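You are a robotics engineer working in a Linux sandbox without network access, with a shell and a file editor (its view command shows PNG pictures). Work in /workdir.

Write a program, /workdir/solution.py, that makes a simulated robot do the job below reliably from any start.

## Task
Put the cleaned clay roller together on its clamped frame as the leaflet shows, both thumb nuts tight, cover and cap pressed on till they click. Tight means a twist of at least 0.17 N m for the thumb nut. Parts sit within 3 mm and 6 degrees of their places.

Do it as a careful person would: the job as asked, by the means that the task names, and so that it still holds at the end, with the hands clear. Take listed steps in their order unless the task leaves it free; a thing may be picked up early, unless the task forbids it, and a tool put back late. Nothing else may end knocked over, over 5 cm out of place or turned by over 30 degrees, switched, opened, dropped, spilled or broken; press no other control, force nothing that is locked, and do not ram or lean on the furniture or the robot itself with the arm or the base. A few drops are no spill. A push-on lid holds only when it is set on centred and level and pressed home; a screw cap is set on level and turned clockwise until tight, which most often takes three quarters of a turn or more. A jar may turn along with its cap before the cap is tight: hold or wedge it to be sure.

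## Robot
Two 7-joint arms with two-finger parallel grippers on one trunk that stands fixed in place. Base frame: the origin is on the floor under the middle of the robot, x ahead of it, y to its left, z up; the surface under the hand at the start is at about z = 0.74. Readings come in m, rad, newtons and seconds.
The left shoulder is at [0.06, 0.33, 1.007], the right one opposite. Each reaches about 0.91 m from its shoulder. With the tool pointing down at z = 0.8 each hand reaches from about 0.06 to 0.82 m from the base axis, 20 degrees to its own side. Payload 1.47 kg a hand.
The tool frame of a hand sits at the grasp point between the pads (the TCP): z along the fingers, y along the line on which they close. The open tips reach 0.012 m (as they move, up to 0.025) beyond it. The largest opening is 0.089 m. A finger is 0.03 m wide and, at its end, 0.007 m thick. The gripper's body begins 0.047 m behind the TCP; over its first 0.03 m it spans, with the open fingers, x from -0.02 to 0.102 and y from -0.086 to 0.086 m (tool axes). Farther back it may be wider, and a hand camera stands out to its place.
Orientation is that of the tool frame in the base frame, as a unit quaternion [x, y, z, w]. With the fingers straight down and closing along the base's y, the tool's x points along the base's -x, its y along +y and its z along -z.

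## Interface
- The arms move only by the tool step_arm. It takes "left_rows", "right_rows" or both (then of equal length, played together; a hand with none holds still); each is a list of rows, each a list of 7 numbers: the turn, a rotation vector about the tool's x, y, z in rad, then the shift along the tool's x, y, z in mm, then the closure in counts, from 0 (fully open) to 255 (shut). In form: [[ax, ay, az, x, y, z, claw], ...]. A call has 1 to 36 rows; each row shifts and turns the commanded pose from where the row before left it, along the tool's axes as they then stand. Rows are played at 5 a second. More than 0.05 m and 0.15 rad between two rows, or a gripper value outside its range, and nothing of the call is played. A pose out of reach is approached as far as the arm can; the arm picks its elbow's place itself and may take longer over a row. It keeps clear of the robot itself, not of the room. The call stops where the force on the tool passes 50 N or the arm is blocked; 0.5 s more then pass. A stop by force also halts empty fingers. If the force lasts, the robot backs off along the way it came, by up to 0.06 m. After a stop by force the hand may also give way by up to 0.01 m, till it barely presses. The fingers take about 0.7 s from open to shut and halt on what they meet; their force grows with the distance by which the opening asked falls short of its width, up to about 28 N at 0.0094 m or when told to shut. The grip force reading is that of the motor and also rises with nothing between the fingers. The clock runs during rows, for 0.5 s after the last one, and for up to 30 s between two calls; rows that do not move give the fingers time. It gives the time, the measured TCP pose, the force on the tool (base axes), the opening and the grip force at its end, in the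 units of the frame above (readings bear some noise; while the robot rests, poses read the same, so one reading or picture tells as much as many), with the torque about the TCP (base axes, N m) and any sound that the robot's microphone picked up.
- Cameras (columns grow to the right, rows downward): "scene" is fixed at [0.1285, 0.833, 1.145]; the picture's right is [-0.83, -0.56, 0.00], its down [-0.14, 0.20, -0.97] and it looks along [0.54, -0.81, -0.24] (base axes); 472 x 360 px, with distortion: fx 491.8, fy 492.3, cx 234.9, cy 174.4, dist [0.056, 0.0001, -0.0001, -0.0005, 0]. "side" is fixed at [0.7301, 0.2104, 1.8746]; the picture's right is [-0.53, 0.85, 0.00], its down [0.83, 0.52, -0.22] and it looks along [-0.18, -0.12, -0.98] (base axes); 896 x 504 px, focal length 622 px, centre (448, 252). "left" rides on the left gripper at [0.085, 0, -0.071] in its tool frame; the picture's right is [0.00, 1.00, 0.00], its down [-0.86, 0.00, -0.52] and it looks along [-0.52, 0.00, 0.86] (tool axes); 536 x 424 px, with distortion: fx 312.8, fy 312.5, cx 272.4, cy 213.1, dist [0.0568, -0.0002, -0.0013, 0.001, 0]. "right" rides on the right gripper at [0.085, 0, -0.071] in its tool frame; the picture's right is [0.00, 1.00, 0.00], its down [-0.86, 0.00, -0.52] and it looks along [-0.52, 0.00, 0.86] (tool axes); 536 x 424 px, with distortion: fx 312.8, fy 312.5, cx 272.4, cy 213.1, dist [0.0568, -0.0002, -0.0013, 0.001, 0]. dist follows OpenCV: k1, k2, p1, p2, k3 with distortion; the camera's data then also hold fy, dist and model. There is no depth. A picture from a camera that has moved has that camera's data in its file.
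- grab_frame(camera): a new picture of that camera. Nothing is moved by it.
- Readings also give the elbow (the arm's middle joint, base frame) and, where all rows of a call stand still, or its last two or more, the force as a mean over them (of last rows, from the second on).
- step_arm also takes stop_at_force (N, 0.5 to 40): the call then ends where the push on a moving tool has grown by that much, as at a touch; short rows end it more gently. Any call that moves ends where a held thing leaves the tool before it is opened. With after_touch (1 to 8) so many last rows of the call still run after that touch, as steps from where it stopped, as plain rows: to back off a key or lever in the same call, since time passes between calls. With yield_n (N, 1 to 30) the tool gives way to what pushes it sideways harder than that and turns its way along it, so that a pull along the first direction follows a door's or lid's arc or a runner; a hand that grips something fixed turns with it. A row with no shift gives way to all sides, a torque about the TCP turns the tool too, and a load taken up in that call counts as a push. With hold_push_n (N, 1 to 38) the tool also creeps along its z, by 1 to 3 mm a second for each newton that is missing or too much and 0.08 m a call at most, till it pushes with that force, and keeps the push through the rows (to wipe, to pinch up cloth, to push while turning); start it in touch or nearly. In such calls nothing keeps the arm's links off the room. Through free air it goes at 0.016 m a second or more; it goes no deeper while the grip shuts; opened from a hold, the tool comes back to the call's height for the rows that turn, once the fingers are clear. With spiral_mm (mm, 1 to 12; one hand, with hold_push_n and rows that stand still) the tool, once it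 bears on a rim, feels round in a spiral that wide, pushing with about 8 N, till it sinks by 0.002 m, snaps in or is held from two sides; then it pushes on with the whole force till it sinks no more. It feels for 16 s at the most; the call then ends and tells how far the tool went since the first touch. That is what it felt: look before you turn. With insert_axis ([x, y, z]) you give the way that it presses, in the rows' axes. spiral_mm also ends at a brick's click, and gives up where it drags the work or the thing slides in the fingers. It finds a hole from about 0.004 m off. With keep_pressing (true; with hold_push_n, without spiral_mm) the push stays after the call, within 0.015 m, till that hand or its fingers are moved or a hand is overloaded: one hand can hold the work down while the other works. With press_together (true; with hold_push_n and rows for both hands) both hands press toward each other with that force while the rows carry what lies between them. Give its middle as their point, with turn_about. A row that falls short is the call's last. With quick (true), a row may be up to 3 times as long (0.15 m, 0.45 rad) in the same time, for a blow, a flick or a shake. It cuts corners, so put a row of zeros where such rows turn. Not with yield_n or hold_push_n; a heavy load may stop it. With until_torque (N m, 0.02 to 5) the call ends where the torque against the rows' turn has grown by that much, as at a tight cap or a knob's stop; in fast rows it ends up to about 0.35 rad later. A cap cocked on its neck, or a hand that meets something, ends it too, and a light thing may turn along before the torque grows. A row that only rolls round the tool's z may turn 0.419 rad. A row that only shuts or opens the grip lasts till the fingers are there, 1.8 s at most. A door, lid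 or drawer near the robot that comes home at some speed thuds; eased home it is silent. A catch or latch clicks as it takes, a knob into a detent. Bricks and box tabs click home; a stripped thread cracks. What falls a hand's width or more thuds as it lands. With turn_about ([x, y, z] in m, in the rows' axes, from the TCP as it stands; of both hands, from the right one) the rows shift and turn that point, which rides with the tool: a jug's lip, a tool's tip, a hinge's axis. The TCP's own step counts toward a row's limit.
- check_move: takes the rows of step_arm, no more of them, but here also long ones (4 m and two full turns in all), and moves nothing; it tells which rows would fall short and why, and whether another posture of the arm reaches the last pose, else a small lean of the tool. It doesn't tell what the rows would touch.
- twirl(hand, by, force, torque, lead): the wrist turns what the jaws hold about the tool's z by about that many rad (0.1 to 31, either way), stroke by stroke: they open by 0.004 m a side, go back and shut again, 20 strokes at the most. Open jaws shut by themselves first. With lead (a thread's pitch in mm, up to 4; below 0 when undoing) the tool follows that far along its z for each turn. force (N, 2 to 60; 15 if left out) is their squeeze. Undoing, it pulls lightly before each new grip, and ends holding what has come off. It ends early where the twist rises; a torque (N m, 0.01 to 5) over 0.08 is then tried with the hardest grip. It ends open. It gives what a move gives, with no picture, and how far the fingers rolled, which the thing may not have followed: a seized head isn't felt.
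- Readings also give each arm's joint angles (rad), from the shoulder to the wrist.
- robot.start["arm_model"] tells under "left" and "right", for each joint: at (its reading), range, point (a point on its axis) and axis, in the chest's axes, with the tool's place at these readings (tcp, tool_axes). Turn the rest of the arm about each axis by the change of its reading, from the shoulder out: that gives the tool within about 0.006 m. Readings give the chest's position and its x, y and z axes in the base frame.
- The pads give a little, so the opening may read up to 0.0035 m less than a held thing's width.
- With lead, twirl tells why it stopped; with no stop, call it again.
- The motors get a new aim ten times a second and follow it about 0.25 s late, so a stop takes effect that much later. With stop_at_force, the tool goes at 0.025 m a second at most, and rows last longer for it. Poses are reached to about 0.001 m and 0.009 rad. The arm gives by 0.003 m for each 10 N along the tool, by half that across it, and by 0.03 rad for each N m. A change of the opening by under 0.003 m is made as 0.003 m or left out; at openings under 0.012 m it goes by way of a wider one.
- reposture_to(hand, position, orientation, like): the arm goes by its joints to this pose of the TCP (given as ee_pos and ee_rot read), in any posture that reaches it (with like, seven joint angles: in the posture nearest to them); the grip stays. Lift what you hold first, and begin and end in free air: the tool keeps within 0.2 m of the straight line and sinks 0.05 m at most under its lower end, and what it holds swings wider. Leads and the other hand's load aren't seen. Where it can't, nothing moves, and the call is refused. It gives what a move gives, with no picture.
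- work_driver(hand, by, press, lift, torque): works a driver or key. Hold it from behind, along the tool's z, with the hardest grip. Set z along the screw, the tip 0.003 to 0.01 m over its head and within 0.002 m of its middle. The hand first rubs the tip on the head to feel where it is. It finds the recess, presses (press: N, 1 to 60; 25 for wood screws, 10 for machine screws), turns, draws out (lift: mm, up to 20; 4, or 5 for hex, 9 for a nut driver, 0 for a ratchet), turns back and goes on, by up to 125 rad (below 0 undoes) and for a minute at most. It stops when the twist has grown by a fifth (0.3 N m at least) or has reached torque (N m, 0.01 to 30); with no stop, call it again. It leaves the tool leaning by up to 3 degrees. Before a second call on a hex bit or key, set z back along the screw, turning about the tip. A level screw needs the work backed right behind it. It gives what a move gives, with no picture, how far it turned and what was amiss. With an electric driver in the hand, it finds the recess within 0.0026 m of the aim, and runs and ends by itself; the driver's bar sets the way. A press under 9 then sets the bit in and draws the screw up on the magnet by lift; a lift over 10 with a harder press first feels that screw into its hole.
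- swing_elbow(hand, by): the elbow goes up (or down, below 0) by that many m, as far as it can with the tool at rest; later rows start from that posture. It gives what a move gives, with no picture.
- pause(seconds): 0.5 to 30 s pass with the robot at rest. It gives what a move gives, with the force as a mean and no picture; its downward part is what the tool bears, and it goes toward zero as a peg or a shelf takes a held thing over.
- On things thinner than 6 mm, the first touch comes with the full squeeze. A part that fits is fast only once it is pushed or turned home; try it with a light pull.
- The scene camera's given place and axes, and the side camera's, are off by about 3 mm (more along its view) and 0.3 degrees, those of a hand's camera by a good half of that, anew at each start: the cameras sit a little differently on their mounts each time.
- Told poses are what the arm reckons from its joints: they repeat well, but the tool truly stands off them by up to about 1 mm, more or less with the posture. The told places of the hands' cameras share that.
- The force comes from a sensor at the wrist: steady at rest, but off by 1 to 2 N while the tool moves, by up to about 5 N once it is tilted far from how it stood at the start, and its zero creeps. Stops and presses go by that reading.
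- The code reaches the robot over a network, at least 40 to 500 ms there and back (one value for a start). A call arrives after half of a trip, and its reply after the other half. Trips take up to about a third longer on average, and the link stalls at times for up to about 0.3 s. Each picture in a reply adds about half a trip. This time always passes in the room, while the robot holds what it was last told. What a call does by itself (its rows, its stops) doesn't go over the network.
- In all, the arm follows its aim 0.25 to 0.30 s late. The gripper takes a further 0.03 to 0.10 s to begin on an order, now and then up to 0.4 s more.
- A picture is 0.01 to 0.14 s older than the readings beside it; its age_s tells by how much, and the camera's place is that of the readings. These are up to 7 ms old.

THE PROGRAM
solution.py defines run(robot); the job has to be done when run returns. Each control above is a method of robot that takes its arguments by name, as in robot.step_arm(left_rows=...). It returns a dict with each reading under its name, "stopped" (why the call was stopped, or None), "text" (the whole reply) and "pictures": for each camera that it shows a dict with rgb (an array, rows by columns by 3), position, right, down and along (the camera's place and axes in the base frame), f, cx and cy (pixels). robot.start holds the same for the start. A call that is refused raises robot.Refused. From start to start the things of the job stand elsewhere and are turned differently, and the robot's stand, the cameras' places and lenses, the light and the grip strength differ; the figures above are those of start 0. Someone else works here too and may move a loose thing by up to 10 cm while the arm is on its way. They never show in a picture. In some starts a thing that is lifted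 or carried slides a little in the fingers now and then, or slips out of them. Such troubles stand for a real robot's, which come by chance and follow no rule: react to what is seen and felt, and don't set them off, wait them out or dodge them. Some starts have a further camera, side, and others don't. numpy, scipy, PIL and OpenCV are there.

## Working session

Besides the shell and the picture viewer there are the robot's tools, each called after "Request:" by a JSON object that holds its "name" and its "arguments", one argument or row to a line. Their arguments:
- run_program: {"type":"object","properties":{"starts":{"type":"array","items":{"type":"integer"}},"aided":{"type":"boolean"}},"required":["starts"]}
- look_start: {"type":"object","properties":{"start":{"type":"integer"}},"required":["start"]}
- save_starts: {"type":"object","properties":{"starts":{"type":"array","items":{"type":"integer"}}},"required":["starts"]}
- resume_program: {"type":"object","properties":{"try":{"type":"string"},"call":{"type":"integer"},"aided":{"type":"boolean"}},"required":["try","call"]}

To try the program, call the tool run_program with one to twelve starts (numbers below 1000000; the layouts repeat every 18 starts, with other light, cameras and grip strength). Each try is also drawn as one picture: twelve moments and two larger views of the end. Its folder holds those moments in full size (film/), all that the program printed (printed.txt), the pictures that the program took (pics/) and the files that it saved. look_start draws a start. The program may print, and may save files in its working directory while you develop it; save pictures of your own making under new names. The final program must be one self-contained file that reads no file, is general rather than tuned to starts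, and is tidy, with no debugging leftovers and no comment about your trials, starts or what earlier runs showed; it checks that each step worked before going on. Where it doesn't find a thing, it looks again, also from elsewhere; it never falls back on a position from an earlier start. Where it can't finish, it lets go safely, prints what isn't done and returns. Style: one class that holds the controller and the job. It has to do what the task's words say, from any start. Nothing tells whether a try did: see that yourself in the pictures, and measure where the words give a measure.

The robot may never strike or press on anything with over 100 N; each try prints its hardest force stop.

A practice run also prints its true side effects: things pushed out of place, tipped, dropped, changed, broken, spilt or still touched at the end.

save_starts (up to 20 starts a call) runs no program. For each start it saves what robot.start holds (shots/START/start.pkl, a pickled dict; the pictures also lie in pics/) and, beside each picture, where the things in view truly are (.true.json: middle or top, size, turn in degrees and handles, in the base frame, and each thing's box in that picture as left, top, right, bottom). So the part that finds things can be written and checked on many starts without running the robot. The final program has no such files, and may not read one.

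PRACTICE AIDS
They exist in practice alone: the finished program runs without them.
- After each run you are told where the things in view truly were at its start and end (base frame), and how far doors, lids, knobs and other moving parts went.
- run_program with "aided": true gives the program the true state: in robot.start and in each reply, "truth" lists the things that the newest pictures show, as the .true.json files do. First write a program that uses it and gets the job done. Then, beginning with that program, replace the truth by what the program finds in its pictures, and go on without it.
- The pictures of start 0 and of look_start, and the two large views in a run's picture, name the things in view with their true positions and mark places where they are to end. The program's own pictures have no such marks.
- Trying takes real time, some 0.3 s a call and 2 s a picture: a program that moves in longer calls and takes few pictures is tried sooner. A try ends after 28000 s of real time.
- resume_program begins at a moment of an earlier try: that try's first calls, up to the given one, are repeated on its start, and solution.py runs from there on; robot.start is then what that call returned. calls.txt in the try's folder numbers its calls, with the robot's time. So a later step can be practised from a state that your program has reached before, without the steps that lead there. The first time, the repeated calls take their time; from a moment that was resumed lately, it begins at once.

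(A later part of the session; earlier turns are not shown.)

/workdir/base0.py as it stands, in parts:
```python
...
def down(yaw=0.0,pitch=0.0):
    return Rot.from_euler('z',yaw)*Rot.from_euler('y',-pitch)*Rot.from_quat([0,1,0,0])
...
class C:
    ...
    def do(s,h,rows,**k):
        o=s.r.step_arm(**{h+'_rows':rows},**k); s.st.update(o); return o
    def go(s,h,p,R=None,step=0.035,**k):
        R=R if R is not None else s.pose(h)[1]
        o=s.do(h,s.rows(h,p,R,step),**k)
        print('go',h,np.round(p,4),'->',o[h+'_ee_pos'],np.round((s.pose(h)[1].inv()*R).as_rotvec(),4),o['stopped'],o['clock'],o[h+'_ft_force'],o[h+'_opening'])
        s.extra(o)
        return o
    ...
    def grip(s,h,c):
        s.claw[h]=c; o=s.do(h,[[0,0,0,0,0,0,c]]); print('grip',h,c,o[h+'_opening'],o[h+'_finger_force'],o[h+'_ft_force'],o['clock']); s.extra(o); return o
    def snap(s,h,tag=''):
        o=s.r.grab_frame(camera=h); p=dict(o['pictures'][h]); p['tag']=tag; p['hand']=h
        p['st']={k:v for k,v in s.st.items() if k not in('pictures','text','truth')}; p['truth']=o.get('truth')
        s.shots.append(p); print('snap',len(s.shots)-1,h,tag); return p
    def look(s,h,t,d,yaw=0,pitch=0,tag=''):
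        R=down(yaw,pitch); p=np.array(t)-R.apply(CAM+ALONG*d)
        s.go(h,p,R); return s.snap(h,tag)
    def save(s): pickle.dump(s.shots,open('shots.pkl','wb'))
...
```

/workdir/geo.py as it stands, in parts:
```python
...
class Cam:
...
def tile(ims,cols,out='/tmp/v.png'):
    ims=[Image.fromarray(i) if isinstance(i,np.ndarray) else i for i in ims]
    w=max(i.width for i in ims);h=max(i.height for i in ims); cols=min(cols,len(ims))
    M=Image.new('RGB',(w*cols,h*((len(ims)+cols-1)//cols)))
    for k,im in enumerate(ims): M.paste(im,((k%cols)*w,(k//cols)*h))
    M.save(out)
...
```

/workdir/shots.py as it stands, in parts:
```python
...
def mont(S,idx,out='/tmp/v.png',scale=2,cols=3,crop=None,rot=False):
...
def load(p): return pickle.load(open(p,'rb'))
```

```bash
cd /workdir; grep -E "^snap|\||grip" runs/006_start0/printed.txt | cut -c1-150 | awk '{printf "%s; ", $0}'; python3 -c "
from geo import *; from shots import *
S=load('runs/006_start0/shots.pkl')
mont(S,[3,4,8,9,13,14,18,19,23,24,28,29,36,37,38],'/tmp/a.png',2,5,crop=(182,120,362,300))
mont(S,[1,6,11,16,21,26,34,17],'/tmp/b.png',1.7,4,crop=(142,150,402,424))
"
```

```text
snap 0 left nut pre; grip left 255 0.0248 28.2 [0.0, -0.1, 0.2] 19.4; snap 1 left nut held;     | left hand out of reach, approached as far as the arm can: row 13 (row 13: joint 1 at its end (1 is at the shoulder); short by 0.004 m and 0.0 ra; snap 2 left nut lifted; snap 3 right nut; snap 4 right nut; grip left 139 0.04 0.1 [0.0, 0.1, 0.1] 45.2; snap 5 left gear pre; grip left 255 0.018 27.7 [-0.1, 0.2, 0.4] 57.3; snap 6 left gear held; snap 7 left gear lifted; snap 8 right gear; snap 9 right gear;     | stopped in row 3 (left hand): the force on the tool changed by as much as was asked; the commanded pose now lies on the row's line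, as far along; grip left 154 0.0348 0.2 [-0.1, 0.1, 0.1] 82.8; snap 10 left bush pre;     | stopped in row 2 (left hand): the force on the tool changed by as much as was asked; the commanded pose now lies on the row's line, as far along; grip left 255 0.0 23.0 [0.1, 0.0, 0.1] 94.9; snap 11 left bush held; snap 12 left bush lifted; snap 13 right bush; snap 14 right bush;     | stopped in row 2 (left hand): the force on the tool changed by as much as was asked; the commanded pose now lies on the row's line, as far along; grip left 154 0.0348 0.0 [0.5, -4.1, -1.4] 117.8; snap 15 left tube pre; grip left 255 0.0156 27.7 [0.0, 0.1, 0.0] 129.4; snap 16 left tube held; snap 17 left tube lifted; snap 18 right tube; snap 19 right tube; grip left 165 0.0316 0.0 [0.1, 0.2, 0.1] 153.6; snap 20 right cap pre; grip right 255 0.018 28.2 [-0.1, 0.0, -0.1] 178.1; snap 21 right cap held; snap 22 right cap lifted; snap 23 left cap; snap 24 left cap; grip right 157 0.0336 0.0 [0.1, -0.1, -0.1] 203.4; snap 25 right crank pre; grip right 255 0.018 27.7 [-0.1, -0.2, 0.7] 214.2; snap 26 right crank held; snap 27 right crank lifted; snap 28 left crank; snap 29 left crank; grip right 157 0.0336 0.1 [0.3, 0.2, 0.1] 237.8; snap 30 right ; snap 31 right ; snap 32 right ; snap 33 right cover pre; grip right 255 0.0372 27.2 [0.1, 0.1, 0.0] 257.8; snap 34 right cover held; snap 35 right cover lifted; snap 36 left cover; snap 37 left cover; snap 38 left cover; grip right 102 0.0532 0.1 [0.0, -0.1, 0.0] 288.0; 
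```

View /tmp/a.png

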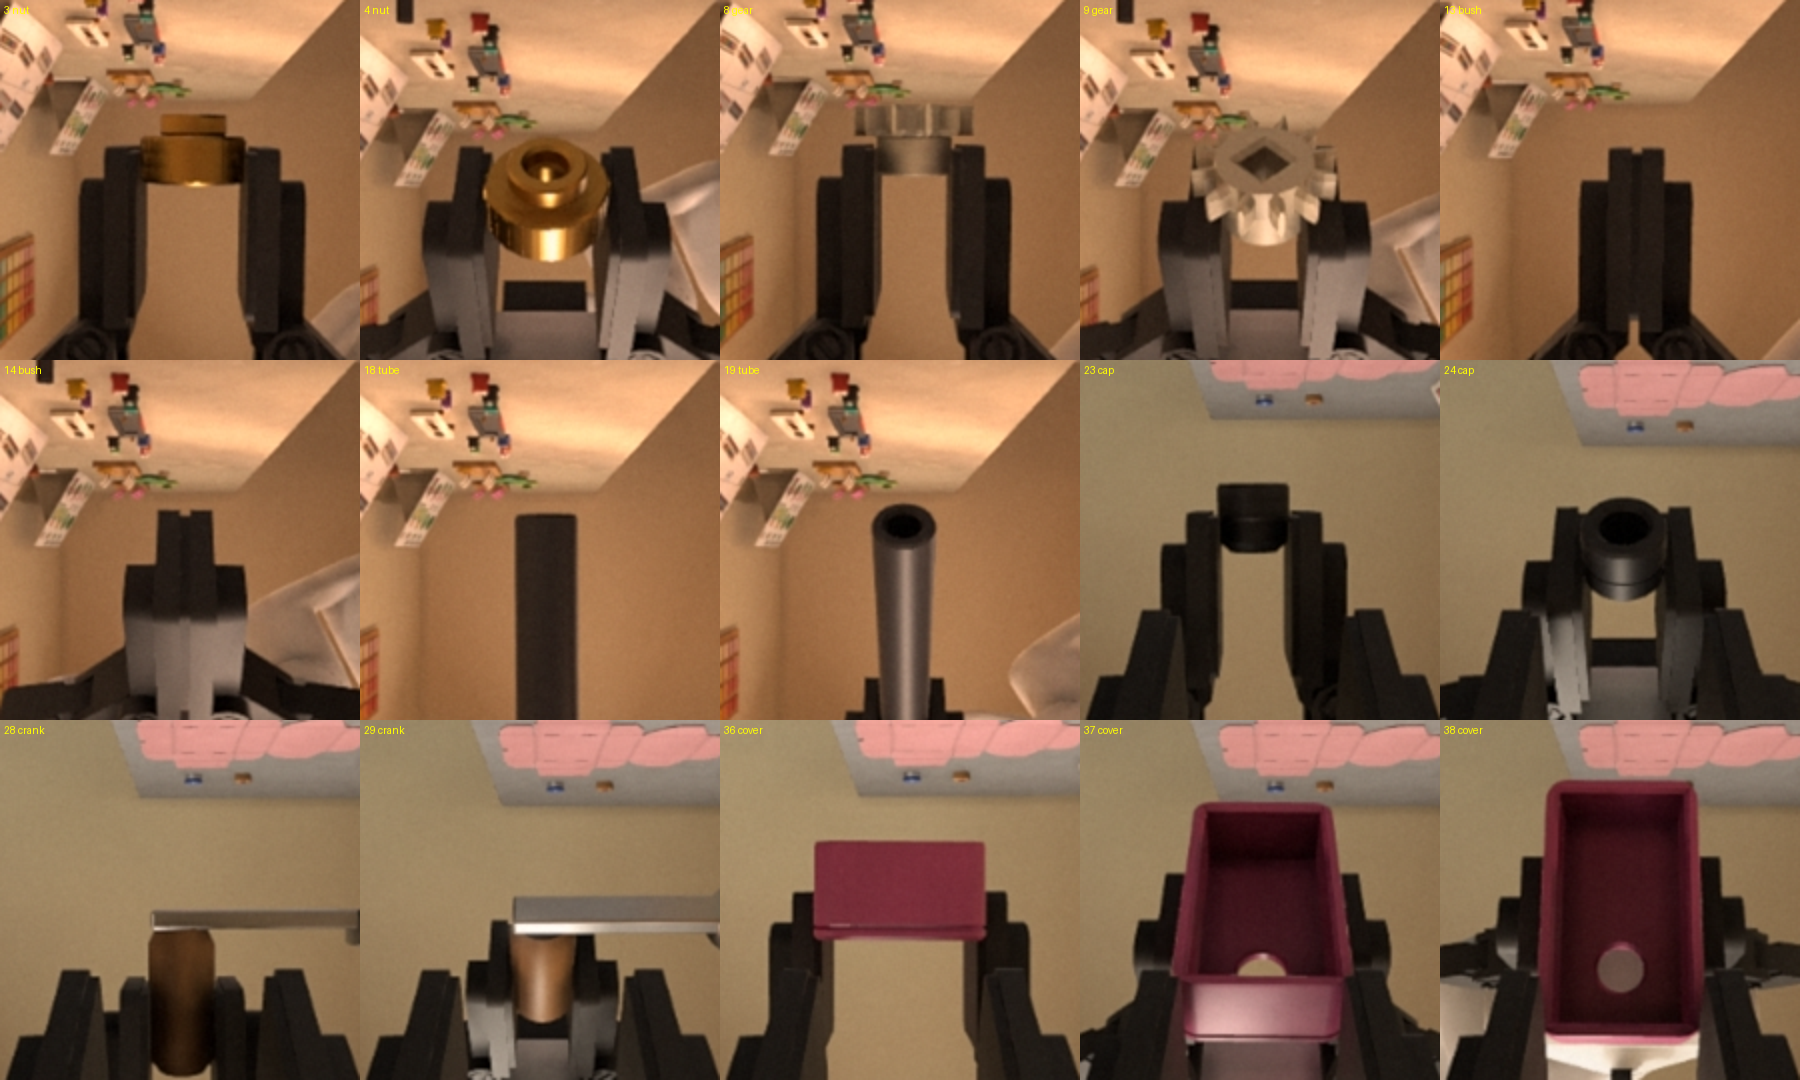

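View /tmp/b.png

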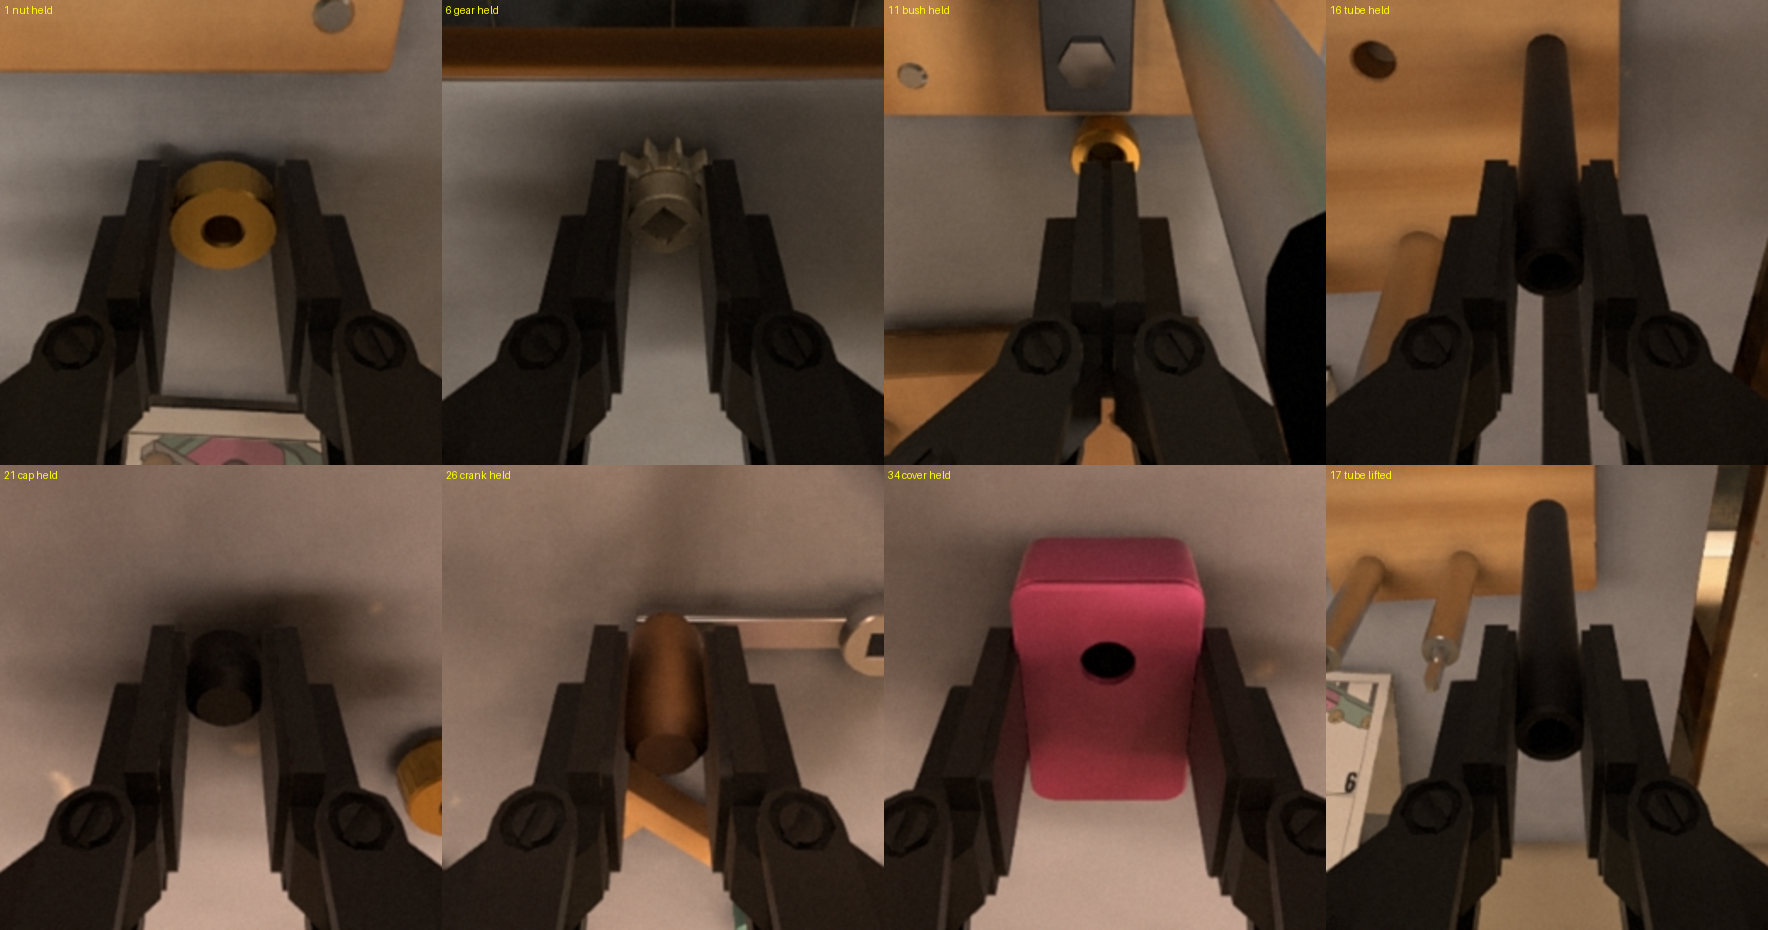

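```bash
cd /workdir; ls -l --time-style=full-iso runs/006_start0/ runs/006_start0/pics | sed -n '1,14p' | cut -c30-; cat base0.py > solution.py; cat >> solution.py <<'E'
def run(robot):
    c=C(robot)
    f=[t for t in robot.start['truth'] if t['name']=='long roller'][0]['centre']
    F=np.array([0.595,0.05,0.77]) if f[1]>0.29 else np.array([0.46,-0.04,0.77])
    for h,o,s in (('left','right',1),('right','left',-1)):
        c.go(o,[0.35,-s*0.4,1.1],down())
        for yaw in (0,1.0,2.0,3.0,4.0,5.0):
            c.go(h,[F[0]-0.02,F[1]+s*0.02,0.97],down(s*yaw)); c.snap(h,'spin')
        for yaw in (3.0,1.57):
            c.go(h,[F[0]-0.02,F[1]+s*0.02,0.97],down(s*yaw))
        c.go(h,[F[0]-0.02,F[1]+s*0.02,0.97],down(0))
        for k in (100,180,0):
            c.grip(h,k); c.snap(h,'claw')
        c.look(h,F,0.28,0,0.3,'tilt'); c.look(h,F,0.25,0,0.6,'tilt')
        c.go(h,[F[0]-0.1,F[1],0.97],down(0))
        c.look(h,F+[0,-0.04,0],0.18,0,0.5,'tilt')
        c.go(h,[F[0]-0.1,F[1],0.97],down(0))
        # small steps
        for d in ([0,0,0],[0.3,0,0],[0.3,0,0],[0.3,0,0],[0.3,0,0],[-0.3,0,0],[-0.3,0,0],[0,0.3,0],[0,0.3,0],[0,0.3,0],[0,-0.5,0],[0,-0.5,0],[0,0,0.5],[0,0,0.5],[0,0,0.5],[0,0,-0.5],[0,0,0]):
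            r=c.do(h,[[0,0,0,*d,0]]); print('step',d,r[h+'_ee_pos'],r[h+'_ee_rot'],r[h+'_joint angles'])
        c.go(h,[0.35,s*0.4,1.1],down())
    r=robot.check_move(left_rows=[[0,0,0,-600,0,0,0]]); print(r)
    r=robot.check_move(left_rows=[[0,0,0,-100,0,0,0]]); print({k:v for k,v in r.items() if k!='truth'})
    c.save()
E
```

```text
3204 1970-01-01 00:00:00.000000000 +0000 calls.txt
4096 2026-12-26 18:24:40.280584522 +0000 film
3967 1970-01-01 00:00:00.000000000 +0000 film.png
4096 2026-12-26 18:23:55.009841420 +0000 pics
5095 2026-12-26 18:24:13.100583223 +0000 printed.txt
9846 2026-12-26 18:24:13.124583224 +0000 shots.pkl
5348 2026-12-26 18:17:35.618563064 +0000 solution.py



71 1970-01-01 00:00:00.000000000 +0000 000_left.json
25 1970-01-01 00:00:00.000000000 +0000 000_left.png
```

Request:
{"name": "run_program", "arguments": {
  "starts": [0,6,24],
  "aided": true
}}

```text
start 0: the program ran to its end; ended at 147 s after 98 calls; force stops 0; side effects: none; picture: runs/007_start0/film.png
truly, at the start (base frame, m): roller bush middle [0.552, 0.102, 0.76], turned -6.0 degrees; long roller middle [0.681, 0.303, 0.83], turned -87.0 degrees; roller gear middle [0.441, -0.059, 0.748], turned 142.0 degrees; roller bush middle [0.591, 0.176, 0.748], turned -121.0 degrees; short roller middle [0.677, 0.37, 0.818], turned -87.0 degrees; roller gear middle [0.376, 0.053, 0.748], turned 137.0 degrees; spacer tube middle [0.673, 0.437, 0.815], turned -87.0 degrees; spacer tube middle [0.573, 0.431, 0.815], turned -87.0 degrees; roller side plate middle [0.806, -0.219, 0.746], turned 154.0 degrees; roller hand crank middle [0.637, -0.121, 0.761], turned -136.0 degrees; thumb nut middle [0.516, -0.161, 0.748], turned -40.0 degrees; thumb nut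 middle [0.693, 0.131, 0.748], turned 160.0 degrees; gear cover middle [0.431, -0.361, 0.75], turned -80.0 degrees; shaft cap middle [0.481, -0.219, 0.748], turned -44.0 degrees; roller parts board middle [0.627, 0.365, 0.76], turned -87.0 degrees
truly, at the end (base frame, m): roller bush middle [0.552, 0.102, 0.76], turned -6.0 degrees; long roller middle [0.681, 0.303, 0.83], turned -87.0 degrees; roller gear middle [0.441, -0.059, 0.748], turned 142.0 degrees; roller bush middle [0.591, 0.176, 0.748], turned -121.0 degrees; short roller middle [0.677, 0.37, 0.818], turned -87.0 degrees; roller gear middle [0.376, 0.053, 0.748], turned 137.0 degrees; spacer tube middle [0.673, 0.437, 0.815], turned -87.0 degrees; spacer tube middle [0.573, 0.431, 0.815], turned -87.0 degrees; roller side plate middle [0.806, -0.219, 0.746], turned 154.0 degrees; roller hand crank middle [0.637, -0.121, 0.761], turned -136.0 degrees; thumb nut middle [0.516, -0.161, 0.748], turned -40.0 degrees; thumb nut middle [0.693, 0.131, 0.748], turned 160.0 degrees; gear cover middle [0.431, -0.361, 0.75], turned -80.0 degrees; shaft cap middle [0.481, -0.219, 0.748], turned -44.0 degrees; roller parts board middle [0.627, 0.365, 0.76], turned -87.0 degrees
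ar posture reaches the last pose from here)', 'left hand would fall short': 'row 1 (row 1: joint 7 at its end (1 is at the shoulder); short by 0.266 m and 0.0 rad; no clear posture reaches the last pose from here)', 'truth': [{'name': 'roller bush', 'centre': [0.552, 0.102, 0.76], 'size': [0.019, 0.019, 0.017], 'yaw': -6.0, 'tilt': 0, 'foot_top_z': [0.752, 0.769]}, {'name': 'long roller', 'centre': [0.681, 0.303, 0.83], 'size': [0.022, 0.022, 0.167], 'yaw': -87.0, 'tilt': 0, 'foot_top_z': [0.746, 0.913]}, {'name': 'roller gear', 'centre': [0.441, -0.059, 0.748], 'size': [0.029, 0.029, 0.016], 'yaw': 142.0, 'tilt': 0, 'foot_top_z': [0.74, 0.756]}, {'name': 'roller bush', 'centre': [0.591, 0.176, 0.748], 'size': [0.019, 0.019, 0.017], 'yaw': -121.0, 'tilt': 0, 'foot_top_z': [0.74, 0.757]}, {'name': 'short roller', 'centre': [0.677, 0.37, 0.818], 'size': [0.022, 0.022, 0.144], 'yaw': -87.0, 'tilt': 0, 'foot_top_z': [0.746, 0.89]}, {'name': 'roller gear', 'centre': [0.376, 0.053, 0.748], 'size': [0.029, 0.029, 0.016], 'yaw': 137.0, 'tilt': 0, 'foot_top_z': [0.74, 0.756]}, {'name': 'spacer tube', 'centre': [0.673, 0.437, 0.815], 'size': [0.015, 0.015, 0.109], 'yaw': -87.0, 'tilt': 0, 'foot_top_z': [0.761, 0.87]}, {'name': 'spacer tube', 'centre': [0.573, 0.431, 0.815], 'size': [0.015, 0.015, 0.109], 'yaw': -87.0, 'tilt': 0, 'foot_top_z': [0.761, 0.87]}, {'name': 'roller side plate', 'centre': [0.806, -0.219, 0.746], 'size': [0.152, 0.066, 0.012], 'yaw': 154.0, 'tilt': 0, 'foot_top_z': [0.74, 0.752]}, {'name': 'roller hand crank', 'centre': [0.637, -0.121, 0.761], 'size': [0.073, 0.019, 0.043], 'yaw': -136.0, 'tilt': 0, 'foot_top_z': [0.74, 0.783]}, {'name': 'thumb nut', 'centre': [0.516, -0.161, 0.748], 'size': [0.024, 0.024, 0.016], 'yaw': -40.0, 'tilt': 0, 'foot_top_z': [0.74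, 0.756]}, {'name': 'thumb nut', 'centre': [0.693, 0.131, 0.748], 'size': [0.024, 0.024, 0.016], 'yaw': 160.0, 'tilt': 0, 'foot_top_z': [0.74, 0.756]}, {'name': 'gear cover', 'centre': [0.431, -0.361, 0.75], 'size': [0.037, 0.062, 0.021], 'yaw': -80.0, 'tilt': 0, 'foot_top_z': [0.74, 0.761]}, {'name': 'shaft cap', 'centre': [0.481, -0.219, 0.748], 'size': [0.018, 0.018, 0.017], 'yaw': -44.0, 'tilt': 0, 'foot_top_z': [0.74, 0.757]}, {'name': 'roller parts board', 'centre': [0.627, 0.365, 0.76], 'size': [0.195, 0.16, 0.041], 'yaw': -87.0, 'tilt': 0, 'foot_top_z': [0.74, 0.781]}], 'pictures': {}}
{'stopped': None, 'text': 'every row is in reach', 'every row is in reach': '', 'pictures': {}}

start 6: the program ran to its end; ended at 115 s after 98 calls; force stops 0; side effects: none; picture: runs/007_start6/film.png
truly, at the start (base frame, m): roller bush middle [0.367, 0.234, 0.748], turned 164.0 degrees; long roller middle [0.556, 0.195, 0.83], turned -81.0 degrees; roller gear middle [0.297, 0.043, 0.748], turned 58.0 degrees; roller bush middle [0.574, 0.002, 0.748], turned -109.0 degrees; short roller middle [0.545, 0.261, 0.818], turned -81.0 degrees; roller gear middle [0.305, -0.14, 0.748], turned 59.0 degrees; spacer tube middle [0.534, 0.327, 0.815], turned -81.0 degrees; spacer tube middle [0.435, 0.311, 0.815], turned -81.0 degrees; roller side plate middle [0.678, -0.376, 0.746], turned -144.0 degrees; roller hand crank middle [0.447, -0.252, 0.761], turned -105.0 degrees; thumb nut middle [0.378, -0.395, 0.748], turned 1.0 degrees; thumb nut middle [0.382, -0.074, 0.748], turned 136.0 degrees; gear cover middle [0.599, -0.206, 0.75], turned -6.0 degrees; shaft cap middle [0.511, 0.102, 0.748], turned 117.0 degrees; roller parts board middle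 [0.496, 0.25, 0.76], turned -81.0 degrees
truly, at the end (base frame, m): roller bush middle [0.367, 0.234, 0.748], turned 164.0 degrees; long roller middle [0.556, 0.195, 0.83], turned -81.0 degrees; roller gear middle [0.297, 0.043, 0.748], turned 58.0 degrees; roller bush middle [0.574, 0.002, 0.748], turned -109.0 degrees; short roller middle [0.545, 0.261, 0.818], turned -81.0 degrees; roller gear middle [0.305, -0.14, 0.748], turned 59.0 degrees; spacer tube middle [0.534, 0.327, 0.815], turned -81.0 degrees; spacer tube middle [0.435, 0.311, 0.815], turned -81.0 degrees; roller side plate middle [0.678, -0.376, 0.746], turned -144.0 degrees; roller hand crank middle [0.447, -0.252, 0.761], turned -105.0 degrees; thumb nut middle [0.378, -0.395, 0.748], turned 1.0 degrees; thumb nut middle [0.382, -0.074, 0.748], turned 136.0 degrees; gear cover middle [0.599, -0.206, 0.75], turned -6.0 degrees; shaft cap middle [0.511, 0.102, 0.748], turned 117.0 degrees; roller parts board middle [0.496, 0.25, 0.76], turned -81.0 degrees; cheek rest middle [0.56, -0.335, 0.746], turned -90.0 degrees
hort by 0.265 m and 0.0 rad; no clear posture reaches the last pose from here)', 'truth': [{'name': 'roller bush', 'centre': [0.367, 0.234, 0.748], 'size': [0.019, 0.019, 0.017], 'yaw': 164.0, 'tilt': 0, 'foot_top_z': [0.74, 0.757]}, {'name': 'long roller', 'centre': [0.556, 0.195, 0.83], 'size': [0.022, 0.022, 0.167], 'yaw': -81.0, 'tilt': 0, 'foot_top_z': [0.746, 0.913]}, {'name': 'roller gear', 'centre': [0.297, 0.043, 0.748], 'size': [0.029, 0.029, 0.016], 'yaw': 58.0, 'tilt': 0, 'foot_top_z': [0.74, 0.756]}, {'name': 'roller bush', 'centre': [0.574, 0.002, 0.748], 'size': [0.019, 0.019, 0.017], 'yaw': -109.0, 'tilt': 0, 'foot_top_z': [0.74, 0.757]}, {'name': 'short roller', 'centre':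 [0.545, 0.261, 0.818], 'size': [0.022, 0.022, 0.144], 'yaw': -81.0, 'tilt': 0, 'foot_top_z': [0.746, 0.89]}, {'name': 'roller gear', 'centre': [0.305, -0.14, 0.748], 'size': [0.029, 0.029, 0.016], 'yaw': 59.0, 'tilt': 0, 'foot_top_z': [0.74, 0.756]}, {'name': 'spacer tube', 'centre': [0.534, 0.327, 0.815], 'size': [0.015, 0.015, 0.109], 'yaw': -81.0, 'tilt': 0, 'foot_top_z': [0.761, 0.87]}, {'name': 'spacer tube', 'centre': [0.435, 0.311, 0.815], 'size': [0.015, 0.015, 0.109], 'yaw': -81.0, 'tilt': 0, 'foot_top_z': [0.761, 0.87]}, {'name': 'roller side plate', 'centre': [0.678, -0.376, 0.746], 'size': [0.152, 0.066, 0.012], 'yaw': -144.0, 'tilt': 0, 'foot_top_z': [0.74, 0.752]}, {'name': 'roller hand crank', 'centre': [0.447, -0.252, 0.761], 'size': [0.073, 0.019, 0.043], 'yaw': -105.0, 'tilt': 0, 'foot_top_z': [0.74, 0.783]}, {'name': 'thumb nut', 'centre': [0.378, -0.395, 0.748], 'size': [0.024, 0.024, 0.016], 'yaw': 1.0, 'tilt': 0, 'foot_top_z': [0.74, 0.756]}, {'name': 'thumb nut', 'centre': [0.382, -0.074, 0.748], 'size': [0.024, 0.024, 0.016], 'yaw': 136.0, 'tilt': 0, 'foot_top_z': [0.74, 0.756]}, {'name': 'gear cover', 'centre': [0.599, -0.206, 0.75], 'size': [0.037, 0.062, 0.021], 'yaw': -6.0, 'tilt': 0, 'foot_top_z': [0.74, 0.761]}, {'name': 'shaft cap', 'centre': [0.511, 0.102, 0.748], 'size': [0.018, 0.018, 0.017], 'yaw': 117.0, 'tilt': 0, 'foot_top_z': [0.74, 0.757]}, {'name': 'roller parts board', 'centre': [0.496, 0.25, 0.76], 'size': [0.195, 0.16, 0.041], 'yaw': -81.0, 'tilt': 0, 'foot_top_z': [0.74, 0.781]}, {'name': 'cheek rest', 'centre': [0.56, -0.335, 0.746], 'size': [0.1, 0.08, 0.012], 'yaw': -90.0, 'tilt': 0, 'foot_top_z': [0.74, 0.752]}], 'pictures': {}}
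{'stopped': None, 'text': 'every row is in reach', 'every row is in reach': '', 'pictures': {}}

start 24: the program ran to its end; ended at 123 s after 98 calls; force stops 0; side effects: none; picture: runs/007_start24/film.png
truly, at the start (base frame, m): roller bush middle [0.367, 0.234, 0.748], turned 164.0 degrees; long roller middle [0.556, 0.195, 0.83], turned -81.0 degrees; roller gear middle [0.297, 0.043, 0.748], turned 58.0 degrees; roller bush middle [0.574, 0.002, 0.748], turned -109.0 degrees; short roller middle [0.545, 0.261, 0.818], turned -81.0 degrees; roller gear middle [0.305, -0.14, 0.748], turned 59.0 degrees; spacer tube middle [0.534, 0.327, 0.815], turned -81.0 degrees; spacer tube middle [0.435, 0.311, 0.815], turned -81.0 degrees; roller side plate middle [0.678, -0.376, 0.746], turned -144.0 degrees; roller hand crank middle [0.447, -0.252, 0.761], turned -105.0 degrees; thumb nut middle [0.378, -0.395, 0.748], turned 1.0 degrees; thumb nut middle [0.382, -0.074, 0.748], turned 136.0 degrees; gear cover middle [0.599, -0.206, 0.75], turned -6.0 degrees; shaft cap middle [0.511, 0.102, 0.748], turned 117.0 degrees; roller parts board middle [0.496, 0.25, 0.76], turned -81.0 degrees
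truly, at the end (base frame, m): roller bush middle [0.367, 0.234, 0.748], turned 164.0 degrees; long roller middle [0.556, 0.195, 0.83], turned -81.0 degrees; roller gear middle [0.297, 0.043, 0.748], turned 58.0 degrees; roller bush middle [0.574, 0.002, 0.748], turned -109.0 degrees; short roller middle [0.545, 0.261, 0.818], turned -81.0 degrees; roller gear middle [0.305, -0.14, 0.748], turned 59.0 degrees; spacer tube middle [0.534, 0.327, 0.815], turned -81.0 degrees; spacer tube middle [0.435, 0.311, 0.815], turned -81.0 degrees; roller side plate middle [0.678, -0.376, 0.746], turned -144.0 degrees; roller hand crank middle [0.447, -0.252, 0.761], turned -105.0 degrees; thumb nut middle [0.378, -0.395, 0.748], turned 1.0 degrees; thumb nut middle [0.382, -0.074, 0.748], turned 136.0 degrees; gear cover middle [0.599, -0.206, 0.75], turned -6.0 degrees; shaft cap middle [0.511, 0.102, 0.748], turned 117.0 degrees; roller parts board middle [0.496, 0.25, 0.76], turned -81.0 degrees; cheek rest middle [0.56, -0.335, 0.746], turned -90.0 degrees
hort by 0.266 m and 0.0 rad; no clear posture reaches the last pose from here)', 'truth': [{'name': 'roller bush', 'centre': [0.367, 0.234, 0.748], 'size': [0.019, 0.019, 0.017], 'yaw': 164.0, 'tilt': 0, 'foot_top_z': [0.74, 0.757]}, {'name': 'long roller', 'centre': [0.556, 0.195, 0.83], 'size': [0.022, 0.022, 0.167], 'yaw': -81.0, 'tilt': 0, 'foot_top_z': [0.746, 0.913]}, {'name': 'roller gear', 'centre': [0.297, 0.043, 0.748], 'size': [0.029, 0.029, 0.016], 'yaw': 58.0, 'tilt': 0, 'foot_top_z': [0.74, 0.756]}, {'name': 'roller bush', 'centre': [0.574, 0.002, 0.748], 'size': [0.019, 0.019, 0.017], 'yaw': -109.0, 'tilt': 0, 'foot_top_z': [0.74, 0.757]}, {'name': 'short roller', 'centre': [0.545, 0.261, 0.818], 'size': [0.022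, 0.022, 0.144], 'yaw': -81.0, 'tilt': 0, 'foot_top_z': [0.746, 0.89]}, {'name': 'roller gear', 'centre': [0.305, -0.14, 0.748], 'size': [0.029, 0.029, 0.016], 'yaw': 59.0, 'tilt': 0, 'foot_top_z': [0.74, 0.756]}, {'name': 'spacer tube', 'centre': [0.534, 0.327, 0.815], 'size': [0.015, 0.015, 0.109], 'yaw': -81.0, 'tilt': 0, 'foot_top_z': [0.761, 0.87]}, {'name': 'spacer tube', 'centre': [0.435, 0.311, 0.815], 'size': [0.015, 0.015, 0.109], 'yaw': -81.0, 'tilt': 0, 'foot_top_z': [0.761, 0.87]}, {'name': 'roller side plate', 'centre': [0.678, -0.376, 0.746], 'size': [0.152, 0.066, 0.012], 'yaw': -144.0, 'tilt': 0, 'foot_top_z': [0.74, 0.752]}, {'name': 'roller hand crank', 'centre': [0.447, -0.252, 0.761], 'size': [0.073, 0.019, 0.043], 'yaw': -105.0, 'tilt': 0, 'foot_top_z': [0.74, 0.783]}, {'name': 'thumb nut', 'centre': [0.378, -0.395, 0.748], 'size': [0.024, 0.024, 0.016], 'yaw': 1.0, 'tilt': 0, 'foot_top_z': [0.74, 0.756]}, {'name': 'thumb nut', 'centre': [0.382, -0.074, 0.748], 'size': [0.024, 0.024, 0.016], 'yaw': 136.0, 'tilt': 0, 'foot_top_z': [0.74, 0.756]}, {'name': 'gear cover', 'centre': [0.599, -0.206, 0.75], 'size': [0.037, 0.062, 0.021], 'yaw': -6.0, 'tilt': 0, 'foot_top_z': [0.74, 0.761]}, {'name': 'shaft cap', 'centre': [0.511, 0.102, 0.748], 'size': [0.018, 0.018, 0.017], 'yaw': 117.0, 'tilt': 0, 'foot_top_z': [0.74, 0.757]}, {'name': 'roller parts board', 'centre': [0.496, 0.25, 0.76], 'size': [0.195, 0.16, 0.041], 'yaw': -81.0, 'tilt': 0, 'foot_top_z': [0.74, 0.781]}, {'name': 'cheek rest', 'centre': [0.56, -0.335, 0.746], 'size': [0.1, 0.08, 0.012], 'yaw': -90.0, 'tilt': 0, 'foot_top_z': [0.74, 0.752]}], 'pictures': {}}
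{'stopped': None, 'text': 'every row is in reach', 'every row is in reach': '', 'pictures': {}}
```

```bash
cd /workdir; ls runs; grep -E "^step|\|" runs/007_start0/printed.txt | cut -c1-160; tail -2 runs/007_start0/printed.txt | cut -c1-700
```

```text
002_start0
003_start0
005_start0
006_start0
007_start0
007_start24
007_start6
step [0, 0, 0] [0.495, 0.0505, 0.9702] [0.001, 1.0, -0.003, 0.002] [1.545, 0.295, -1.084, 1.84, 0.286, 1.169, -2.777]
step [0.3, 0, 0] [0.4949, 0.0505, 0.9702] [0.001, 1.0, -0.003, 0.002] [1.545, 0.295, -1.084, 1.841, 0.286, 1.169, -2.777]
step [0.3, 0, 0] [0.4949, 0.0505, 0.9702] [0.001, 1.0, -0.003, 0.002] [1.545, 0.295, -1.084, 1.841, 0.286, 1.169, -2.777]
step [0.3, 0, 0] [0.4949, 0.0505, 0.9702] [0.001, 1.0, -0.003, 0.002] [1.545, 0.295, -1.084, 1.841, 0.286, 1.169, -2.777]
step [0.3, 0, 0] [0.4949, 0.0505, 0.9702] [0.001, 1.0, -0.003, 0.002] [1.545, 0.295, -1.084, 1.841, 0.286, 1.169, -2.777]
step [-0.3, 0, 0] [0.4949, 0.0505, 0.9702] [0.001, 1.0, -0.003, 0.002] [1.545, 0.295, -1.084, 1.841, 0.286, 1.169, -2.777]
step [-0.3, 0, 0] [0.4949, 0.0505, 0.9702] [0.001, 1.0, -0.003, 0.002] [1.545, 0.295, -1.084, 1.841, 0.286, 1.169, -2.777]
step [0, 0.3, 0] [0.4949, 0.0505, 0.9702] [0.001, 1.0, -0.003, 0.002] [1.545, 0.295, -1.084, 1.841, 0.286, 1.169, -2.777]
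step [0, 0.3, 0] [0.4949, 0.0505, 0.9702] [0.001, 1.0, -0.003, 0.002] [1.545, 0.295, -1.084, 1.841, 0.286, 1.169, -2.777]
step [0, 0.3, 0] [0.4946, 0.0514, 0.9701] [0.001, 1.0, -0.003, 0.002] [1.548, 0.29, -1.087, 1.845, 0.283, 1.168, -2.775]
step [0, -0.5, 0] [0.4951, 0.0506, 0.9703] [0.001, 1.0, -0.003, 0.002] [1.543, 0.295, -1.084, 1.84, 0.284, 1.169, -2.777]
step [0, -0.5, 0] [0.4951, 0.0507, 0.9702] [0.001, 1.0, -0.003, 0.002] [1.543, 0.295, -1.084, 1.841, 0.284, 1.169, -2.777]
step [0, 0, 0.5] [0.4951, 0.0507, 0.9702] [0.001, 1.0, -0.003, 0.002] [1.543, 0.295, -1.084, 1.841, 0.284, 1.169, -2.777]
step [0, 0, 0.5] [0.4952, 0.0506, 0.9692] [0.001, 1.0, -0.003, 0.002] [1.543, 0.295, -1.082, 1.843, 0.286, 1.168, -2.779]
step [0, 0, 0.5] [0.4952, 0.0505, 0.9693] [0.001, 1.0, -0.003, 0.002] [1.543, 0.295, -1.082, 1.843, 0.286, 1.168, -2.779]
step [0, 0, -0.5] [0.4952, 0.0506, 0.9693] [0.001, 1.0, -0.003, 0.002] [1.543, 0.295, -1.082, 1.843, 0.286, 1.168, -2.779]
step [0, 0, 0] [0.4952, 0.0506, 0.9693] [0.001, 1.0, -0.003, 0.002] [1.543, 0.295, -1.082, 1.843, 0.286, 1.168, -2.779]
step [0, 0, 0] [0.4945, 0.049, 0.9693] [0.0, 1.0, 0.001, 0.001] [1.082, 0.389, -0.447, 1.567, 0.175, 1.22, -2.536]
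step [0.3, 0, 0] [0.4945, 0.049, 0.9693] [0.0, 1.0, 0.001, 0.001] [1.082, 0.389, -0.447, 1.567, 0.175, 1.22, -2.536]
step [0.3, 0, 0] [0.4945, 0.049, 0.9693] [0.0, 1.0, 0.001, 0.001] [1.082, 0.389, -0.447, 1.567, 0.175, 1.22, -2.536]
step [0.3, 0, 0] [0.4945, 0.049, 0.9693] [0.0, 1.0, 0.001, 0.001] [1.082, 0.389, -0.447, 1.567, 0.175, 1.22, -2.536]
step [0.3, 0, 0] [0.4945, 0.049, 0.9693] [0.0, 1.0, 0.001, 0.001] [1.082, 0.389, -0.447, 1.567, 0.175, 1.22, -2.536]
step [-0.3, 0, 0] [0.4945, 0.049, 0.9693] [0.0, 1.0, 0.001, 0.001] [1.082, 0.389, -0.447, 1.567, 0.175, 1.22, -2.536]
step [-0.3, 0, 0] [0.4945, 0.049, 0.9693] [0.0, 1.0, 0.001, 0.001] [1.082, 0.389, -0.447, 1.567, 0.175, 1.22, -2.536]
step [0, 0.3, 0] [0.4945, 0.049, 0.9693] [0.0, 1.0, 0.001, 0.001] [1.082, 0.389, -0.447, 1.567, 0.175, 1.22, -2.536]
step [0, 0.3, 0] [0.4938, 0.0498, 0.9691] [0.0, 1.0, 0.001, 0.001] [1.084, 0.389, -0.445, 1.567, 0.175, 1.22, -2.534]
step [0, 0.3, 0] [0.4939, 0.0497, 0.9691] [0.0, 1.0, 0.001, 0.001] [1.084, 0.389, -0.445, 1.567, 0.175, 1.22, -2.534]
step [0, -0.5, 0] [0.4939, 0.0497, 0.9691] [0.0, 1.0, 0.001, 0.001] [1.084, 0.389, -0.445, 1.567, 0.175, 1.22, -2.534]
step [0, -0.5, 0] [0.4947, 0.049, 0.9694] [0.0, 1.0, 0.001, 0.001] [1.082, 0.389, -0.445, 1.567, 0.175, 1.22, -2.536]
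step [0, 0, 0.5] [0.4946, 0.0491, 0.9684] [0.0, 1.0, 0.001, 0.001] [1.082, 0.389, -0.445, 1.571, 0.175, 1.218, -2.536]
step [0, 0, 0.5] [0.4946, 0.0491, 0.9684] [0.0, 1.0, 0.001, 0.001] [1.082, 0.389, -0.445, 1.571, 0.175, 1.218, -2.536]
step [0, 0, 0.5] [0.4946, 0.049, 0.9673] [0.0, 1.0, 0.001, 0.001] [1.082, 0.389, -0.445, 1.573, 0.175, 1.215, -2.536]
step [0, 0, -0.5] [0.4946, 0.049, 0.9673] [0.0, 1.0, 0.001, 0.001] [1.082, 0.389, -0.445, 1.573, 0.175, 1.215, -2.536]
step [0, 0, 0] [0.4946, 0.049, 0.9673] [0.0, 1.0, 0.001, 0.001] [1.082, 0.389, -0.445, 1.573, 0.175, 1.215, -2.536]
{'stopped': None, 'text': 'left hand would fall short: row 1 (row 1: joint 7 at its end (1 is at the shoulder); short by 0.266 m and 0.0 rad; no clear posture reaches the last pose from here)', 'left hand would fall short': 'row 1 (row 1: joint 7 at its end (1 is at the shoulder); short by 0.266 m and 0.0 rad; no clear posture reaches the last pose from here)', 'truth': [{'name': 'roller bush', 'centre': [0.552, 0.102, 0.76], 'size': [0.019, 0.019, 0.017], 'yaw': -6.0, 'tilt': 0, 'foot_top_z': [0.752, 0.769]}, {'name': 'long roller', 'centre': [0.681, 0.303, 0.83], 'size': [0.022, 0.022, 0.167], 'yaw': -87.0, 'tilt': 0, 'foot_top_z': [0.746, 0.913]}, {'name': 'roller gear', 'centre': [0.441,
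{'stopped': None, 'text': 'every row is in reach', 'every row is in reach': '', 'pictures': {}}
```

```bash
cd /workdir; grep -h "stopped in row" runs/006_start0/printed.txt | head -1; python3 -c "
from geo import *; from shots import *; import mont as M
from scipy.spatial.transform import Rotation as Rot
for r in ('007_start0','007_start6','007_start24'):
  S=load(f'runs/{r}/shots.pkl')
  for h in ('left','right'):
    A=[]
    for s in S:
        if s['hand']!=h: continue
        c=Cam(s); R=Rot.from_quat(s['st'][h+'_ee_rot'])
        A.append([*(R.inv().apply(c.t-s['st'][h+'_ee_pos'])*1000),*(R.inv().apply(c.R[:,2])),*(R.inv().apply(c.R[:,0]))])
    A=np.array(A); print(r,h,np.round(A.mean(0),4).tolist(),np.round(A.std(0),4)[:4])
ims=[]
for i in range(18):
    d=M.load(i)
    for h in ('left','right'): ims.append(d['pictures'][h]['rgb'].astype(float))
    print(i,d['pictures']['left']['cx'],d['pictures']['left']['dist'],end=';')
m=np.mean(ims,0)
S=load('runs/007_start6/shots.pkl')
g=lambda a: (255*(a/255)**0.5).astype(np.uint8)
tile([cv2.resize(g(a[240:424,0:268]),None,fx=3.3,fy=3.3,interpolation=cv2.INTER_CUBIC) for a in (m,S[2]['rgb'],S[6]['rgb'],S[7]['rgb'])],2)
"
```

```text
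go left [0.376 0.053 0.774] -> [0.3766, 0.0533, 0.7746] [ 0.    -0.002  0.   ] stopped in row 3 (left hand): the force on the tool changed by as much as was asked; the commanded pose now lies on the row's line, as far along as the tool got 81.4 [-0.1, 0.1, 0.3] 0.018
007_start0 left [85.3372, -0.0318, -70.52, -0.518, -0.001, 0.8554, -0.0013, 1.0, 0.0003] [0.6477 0.3609 0.2839 0.0011]
007_start0 right [85.6882, -0.3101, -70.3983, -0.5181, -0.0006, 0.8553, 0.0004, 1.0, 0.001] [1.0993 0.9513 0.3464 0.0017]
007_start6 left [85.2183, -0.4222, -70.4541, -0.5164, -0.001, 0.8564, -0.0014, 1.0, 0.0003] [0.5339 0.7306 0.1838 0.0013]
007_start6 right [85.0866, -0.811, -70.449, -0.5161, -0.0005, 0.8565, -0.0006, 1.0, 0.0002] [0.8216 1.2403 0.239  0.0013]
007_start24 left [84.8779, -0.1572, -70.2575, -0.5172, -0.0001, 0.8559, -0.0004, 1.0, -0.0] [0.4613 0.3678 0.3302 0.0008]
007_start24 right [84.4513, -0.1816, -70.3396, -0.5174, -0.0001, 0.8557, 0.0, 1.0, 0.0002] [1.0759e+00 8.4450e-01 2.8670e-01 7.0000e-04]
0 272.4 [ 0.0568 -0.0002 -0.0013  0.001   0.    ];1 272.4 [ 0.0568 -0.0002 -0.0013  0.001   0.    ];2 272.4 [ 0.0568 -0.0002 -0.0013  0.001   0.    ];3 272.4 [ 0.0568 -0.0002 -0.0013  0.001   0.    ];4 272.4 [ 0.0568 -0.0002 -0.0013  0.001   0.    ];5 272.4 [ 0.0568 -0.0002 -0.0013  0.001   0.    ];6 272.4 [ 0.0568 -0.0002 -0.0013  0.001   0.    ];7 272.4 [ 0.0568 -0.0002 -0.0013  0.001   0.    ];8 272.4 [ 0.0568 -0.0002 -0.0013  0.001   0.    ];9 272.4 [ 0.0568 -0.0002 -0.0013  0.001   0.    ];10 272.4 [ 0.0568 -0.0002 -0.0013  0.001   0.    ];11 272.4 [ 0.0568 -0.0002 -0.0013  0.001   0.    ];12 272.4 [ 0.0568 -0.0002 -0.0013  0.001   0.    ];13 272.4 [ 0.0568 -0.0002 -0.0013  0.001   0.    ];14 272.4 [ 0.0568 -0.0002 -0.0013  0.001   0.    ];15 272.4 [ 0.0568 -0.0002 -0.0013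  0.001   0.    ];16 272.4 [ 0.0568 -0.0002 -0.0013  0.001   0.    ];17 272.4 [ 0.0568 -0.0002 -0.0013  0.001   0.    ];
```

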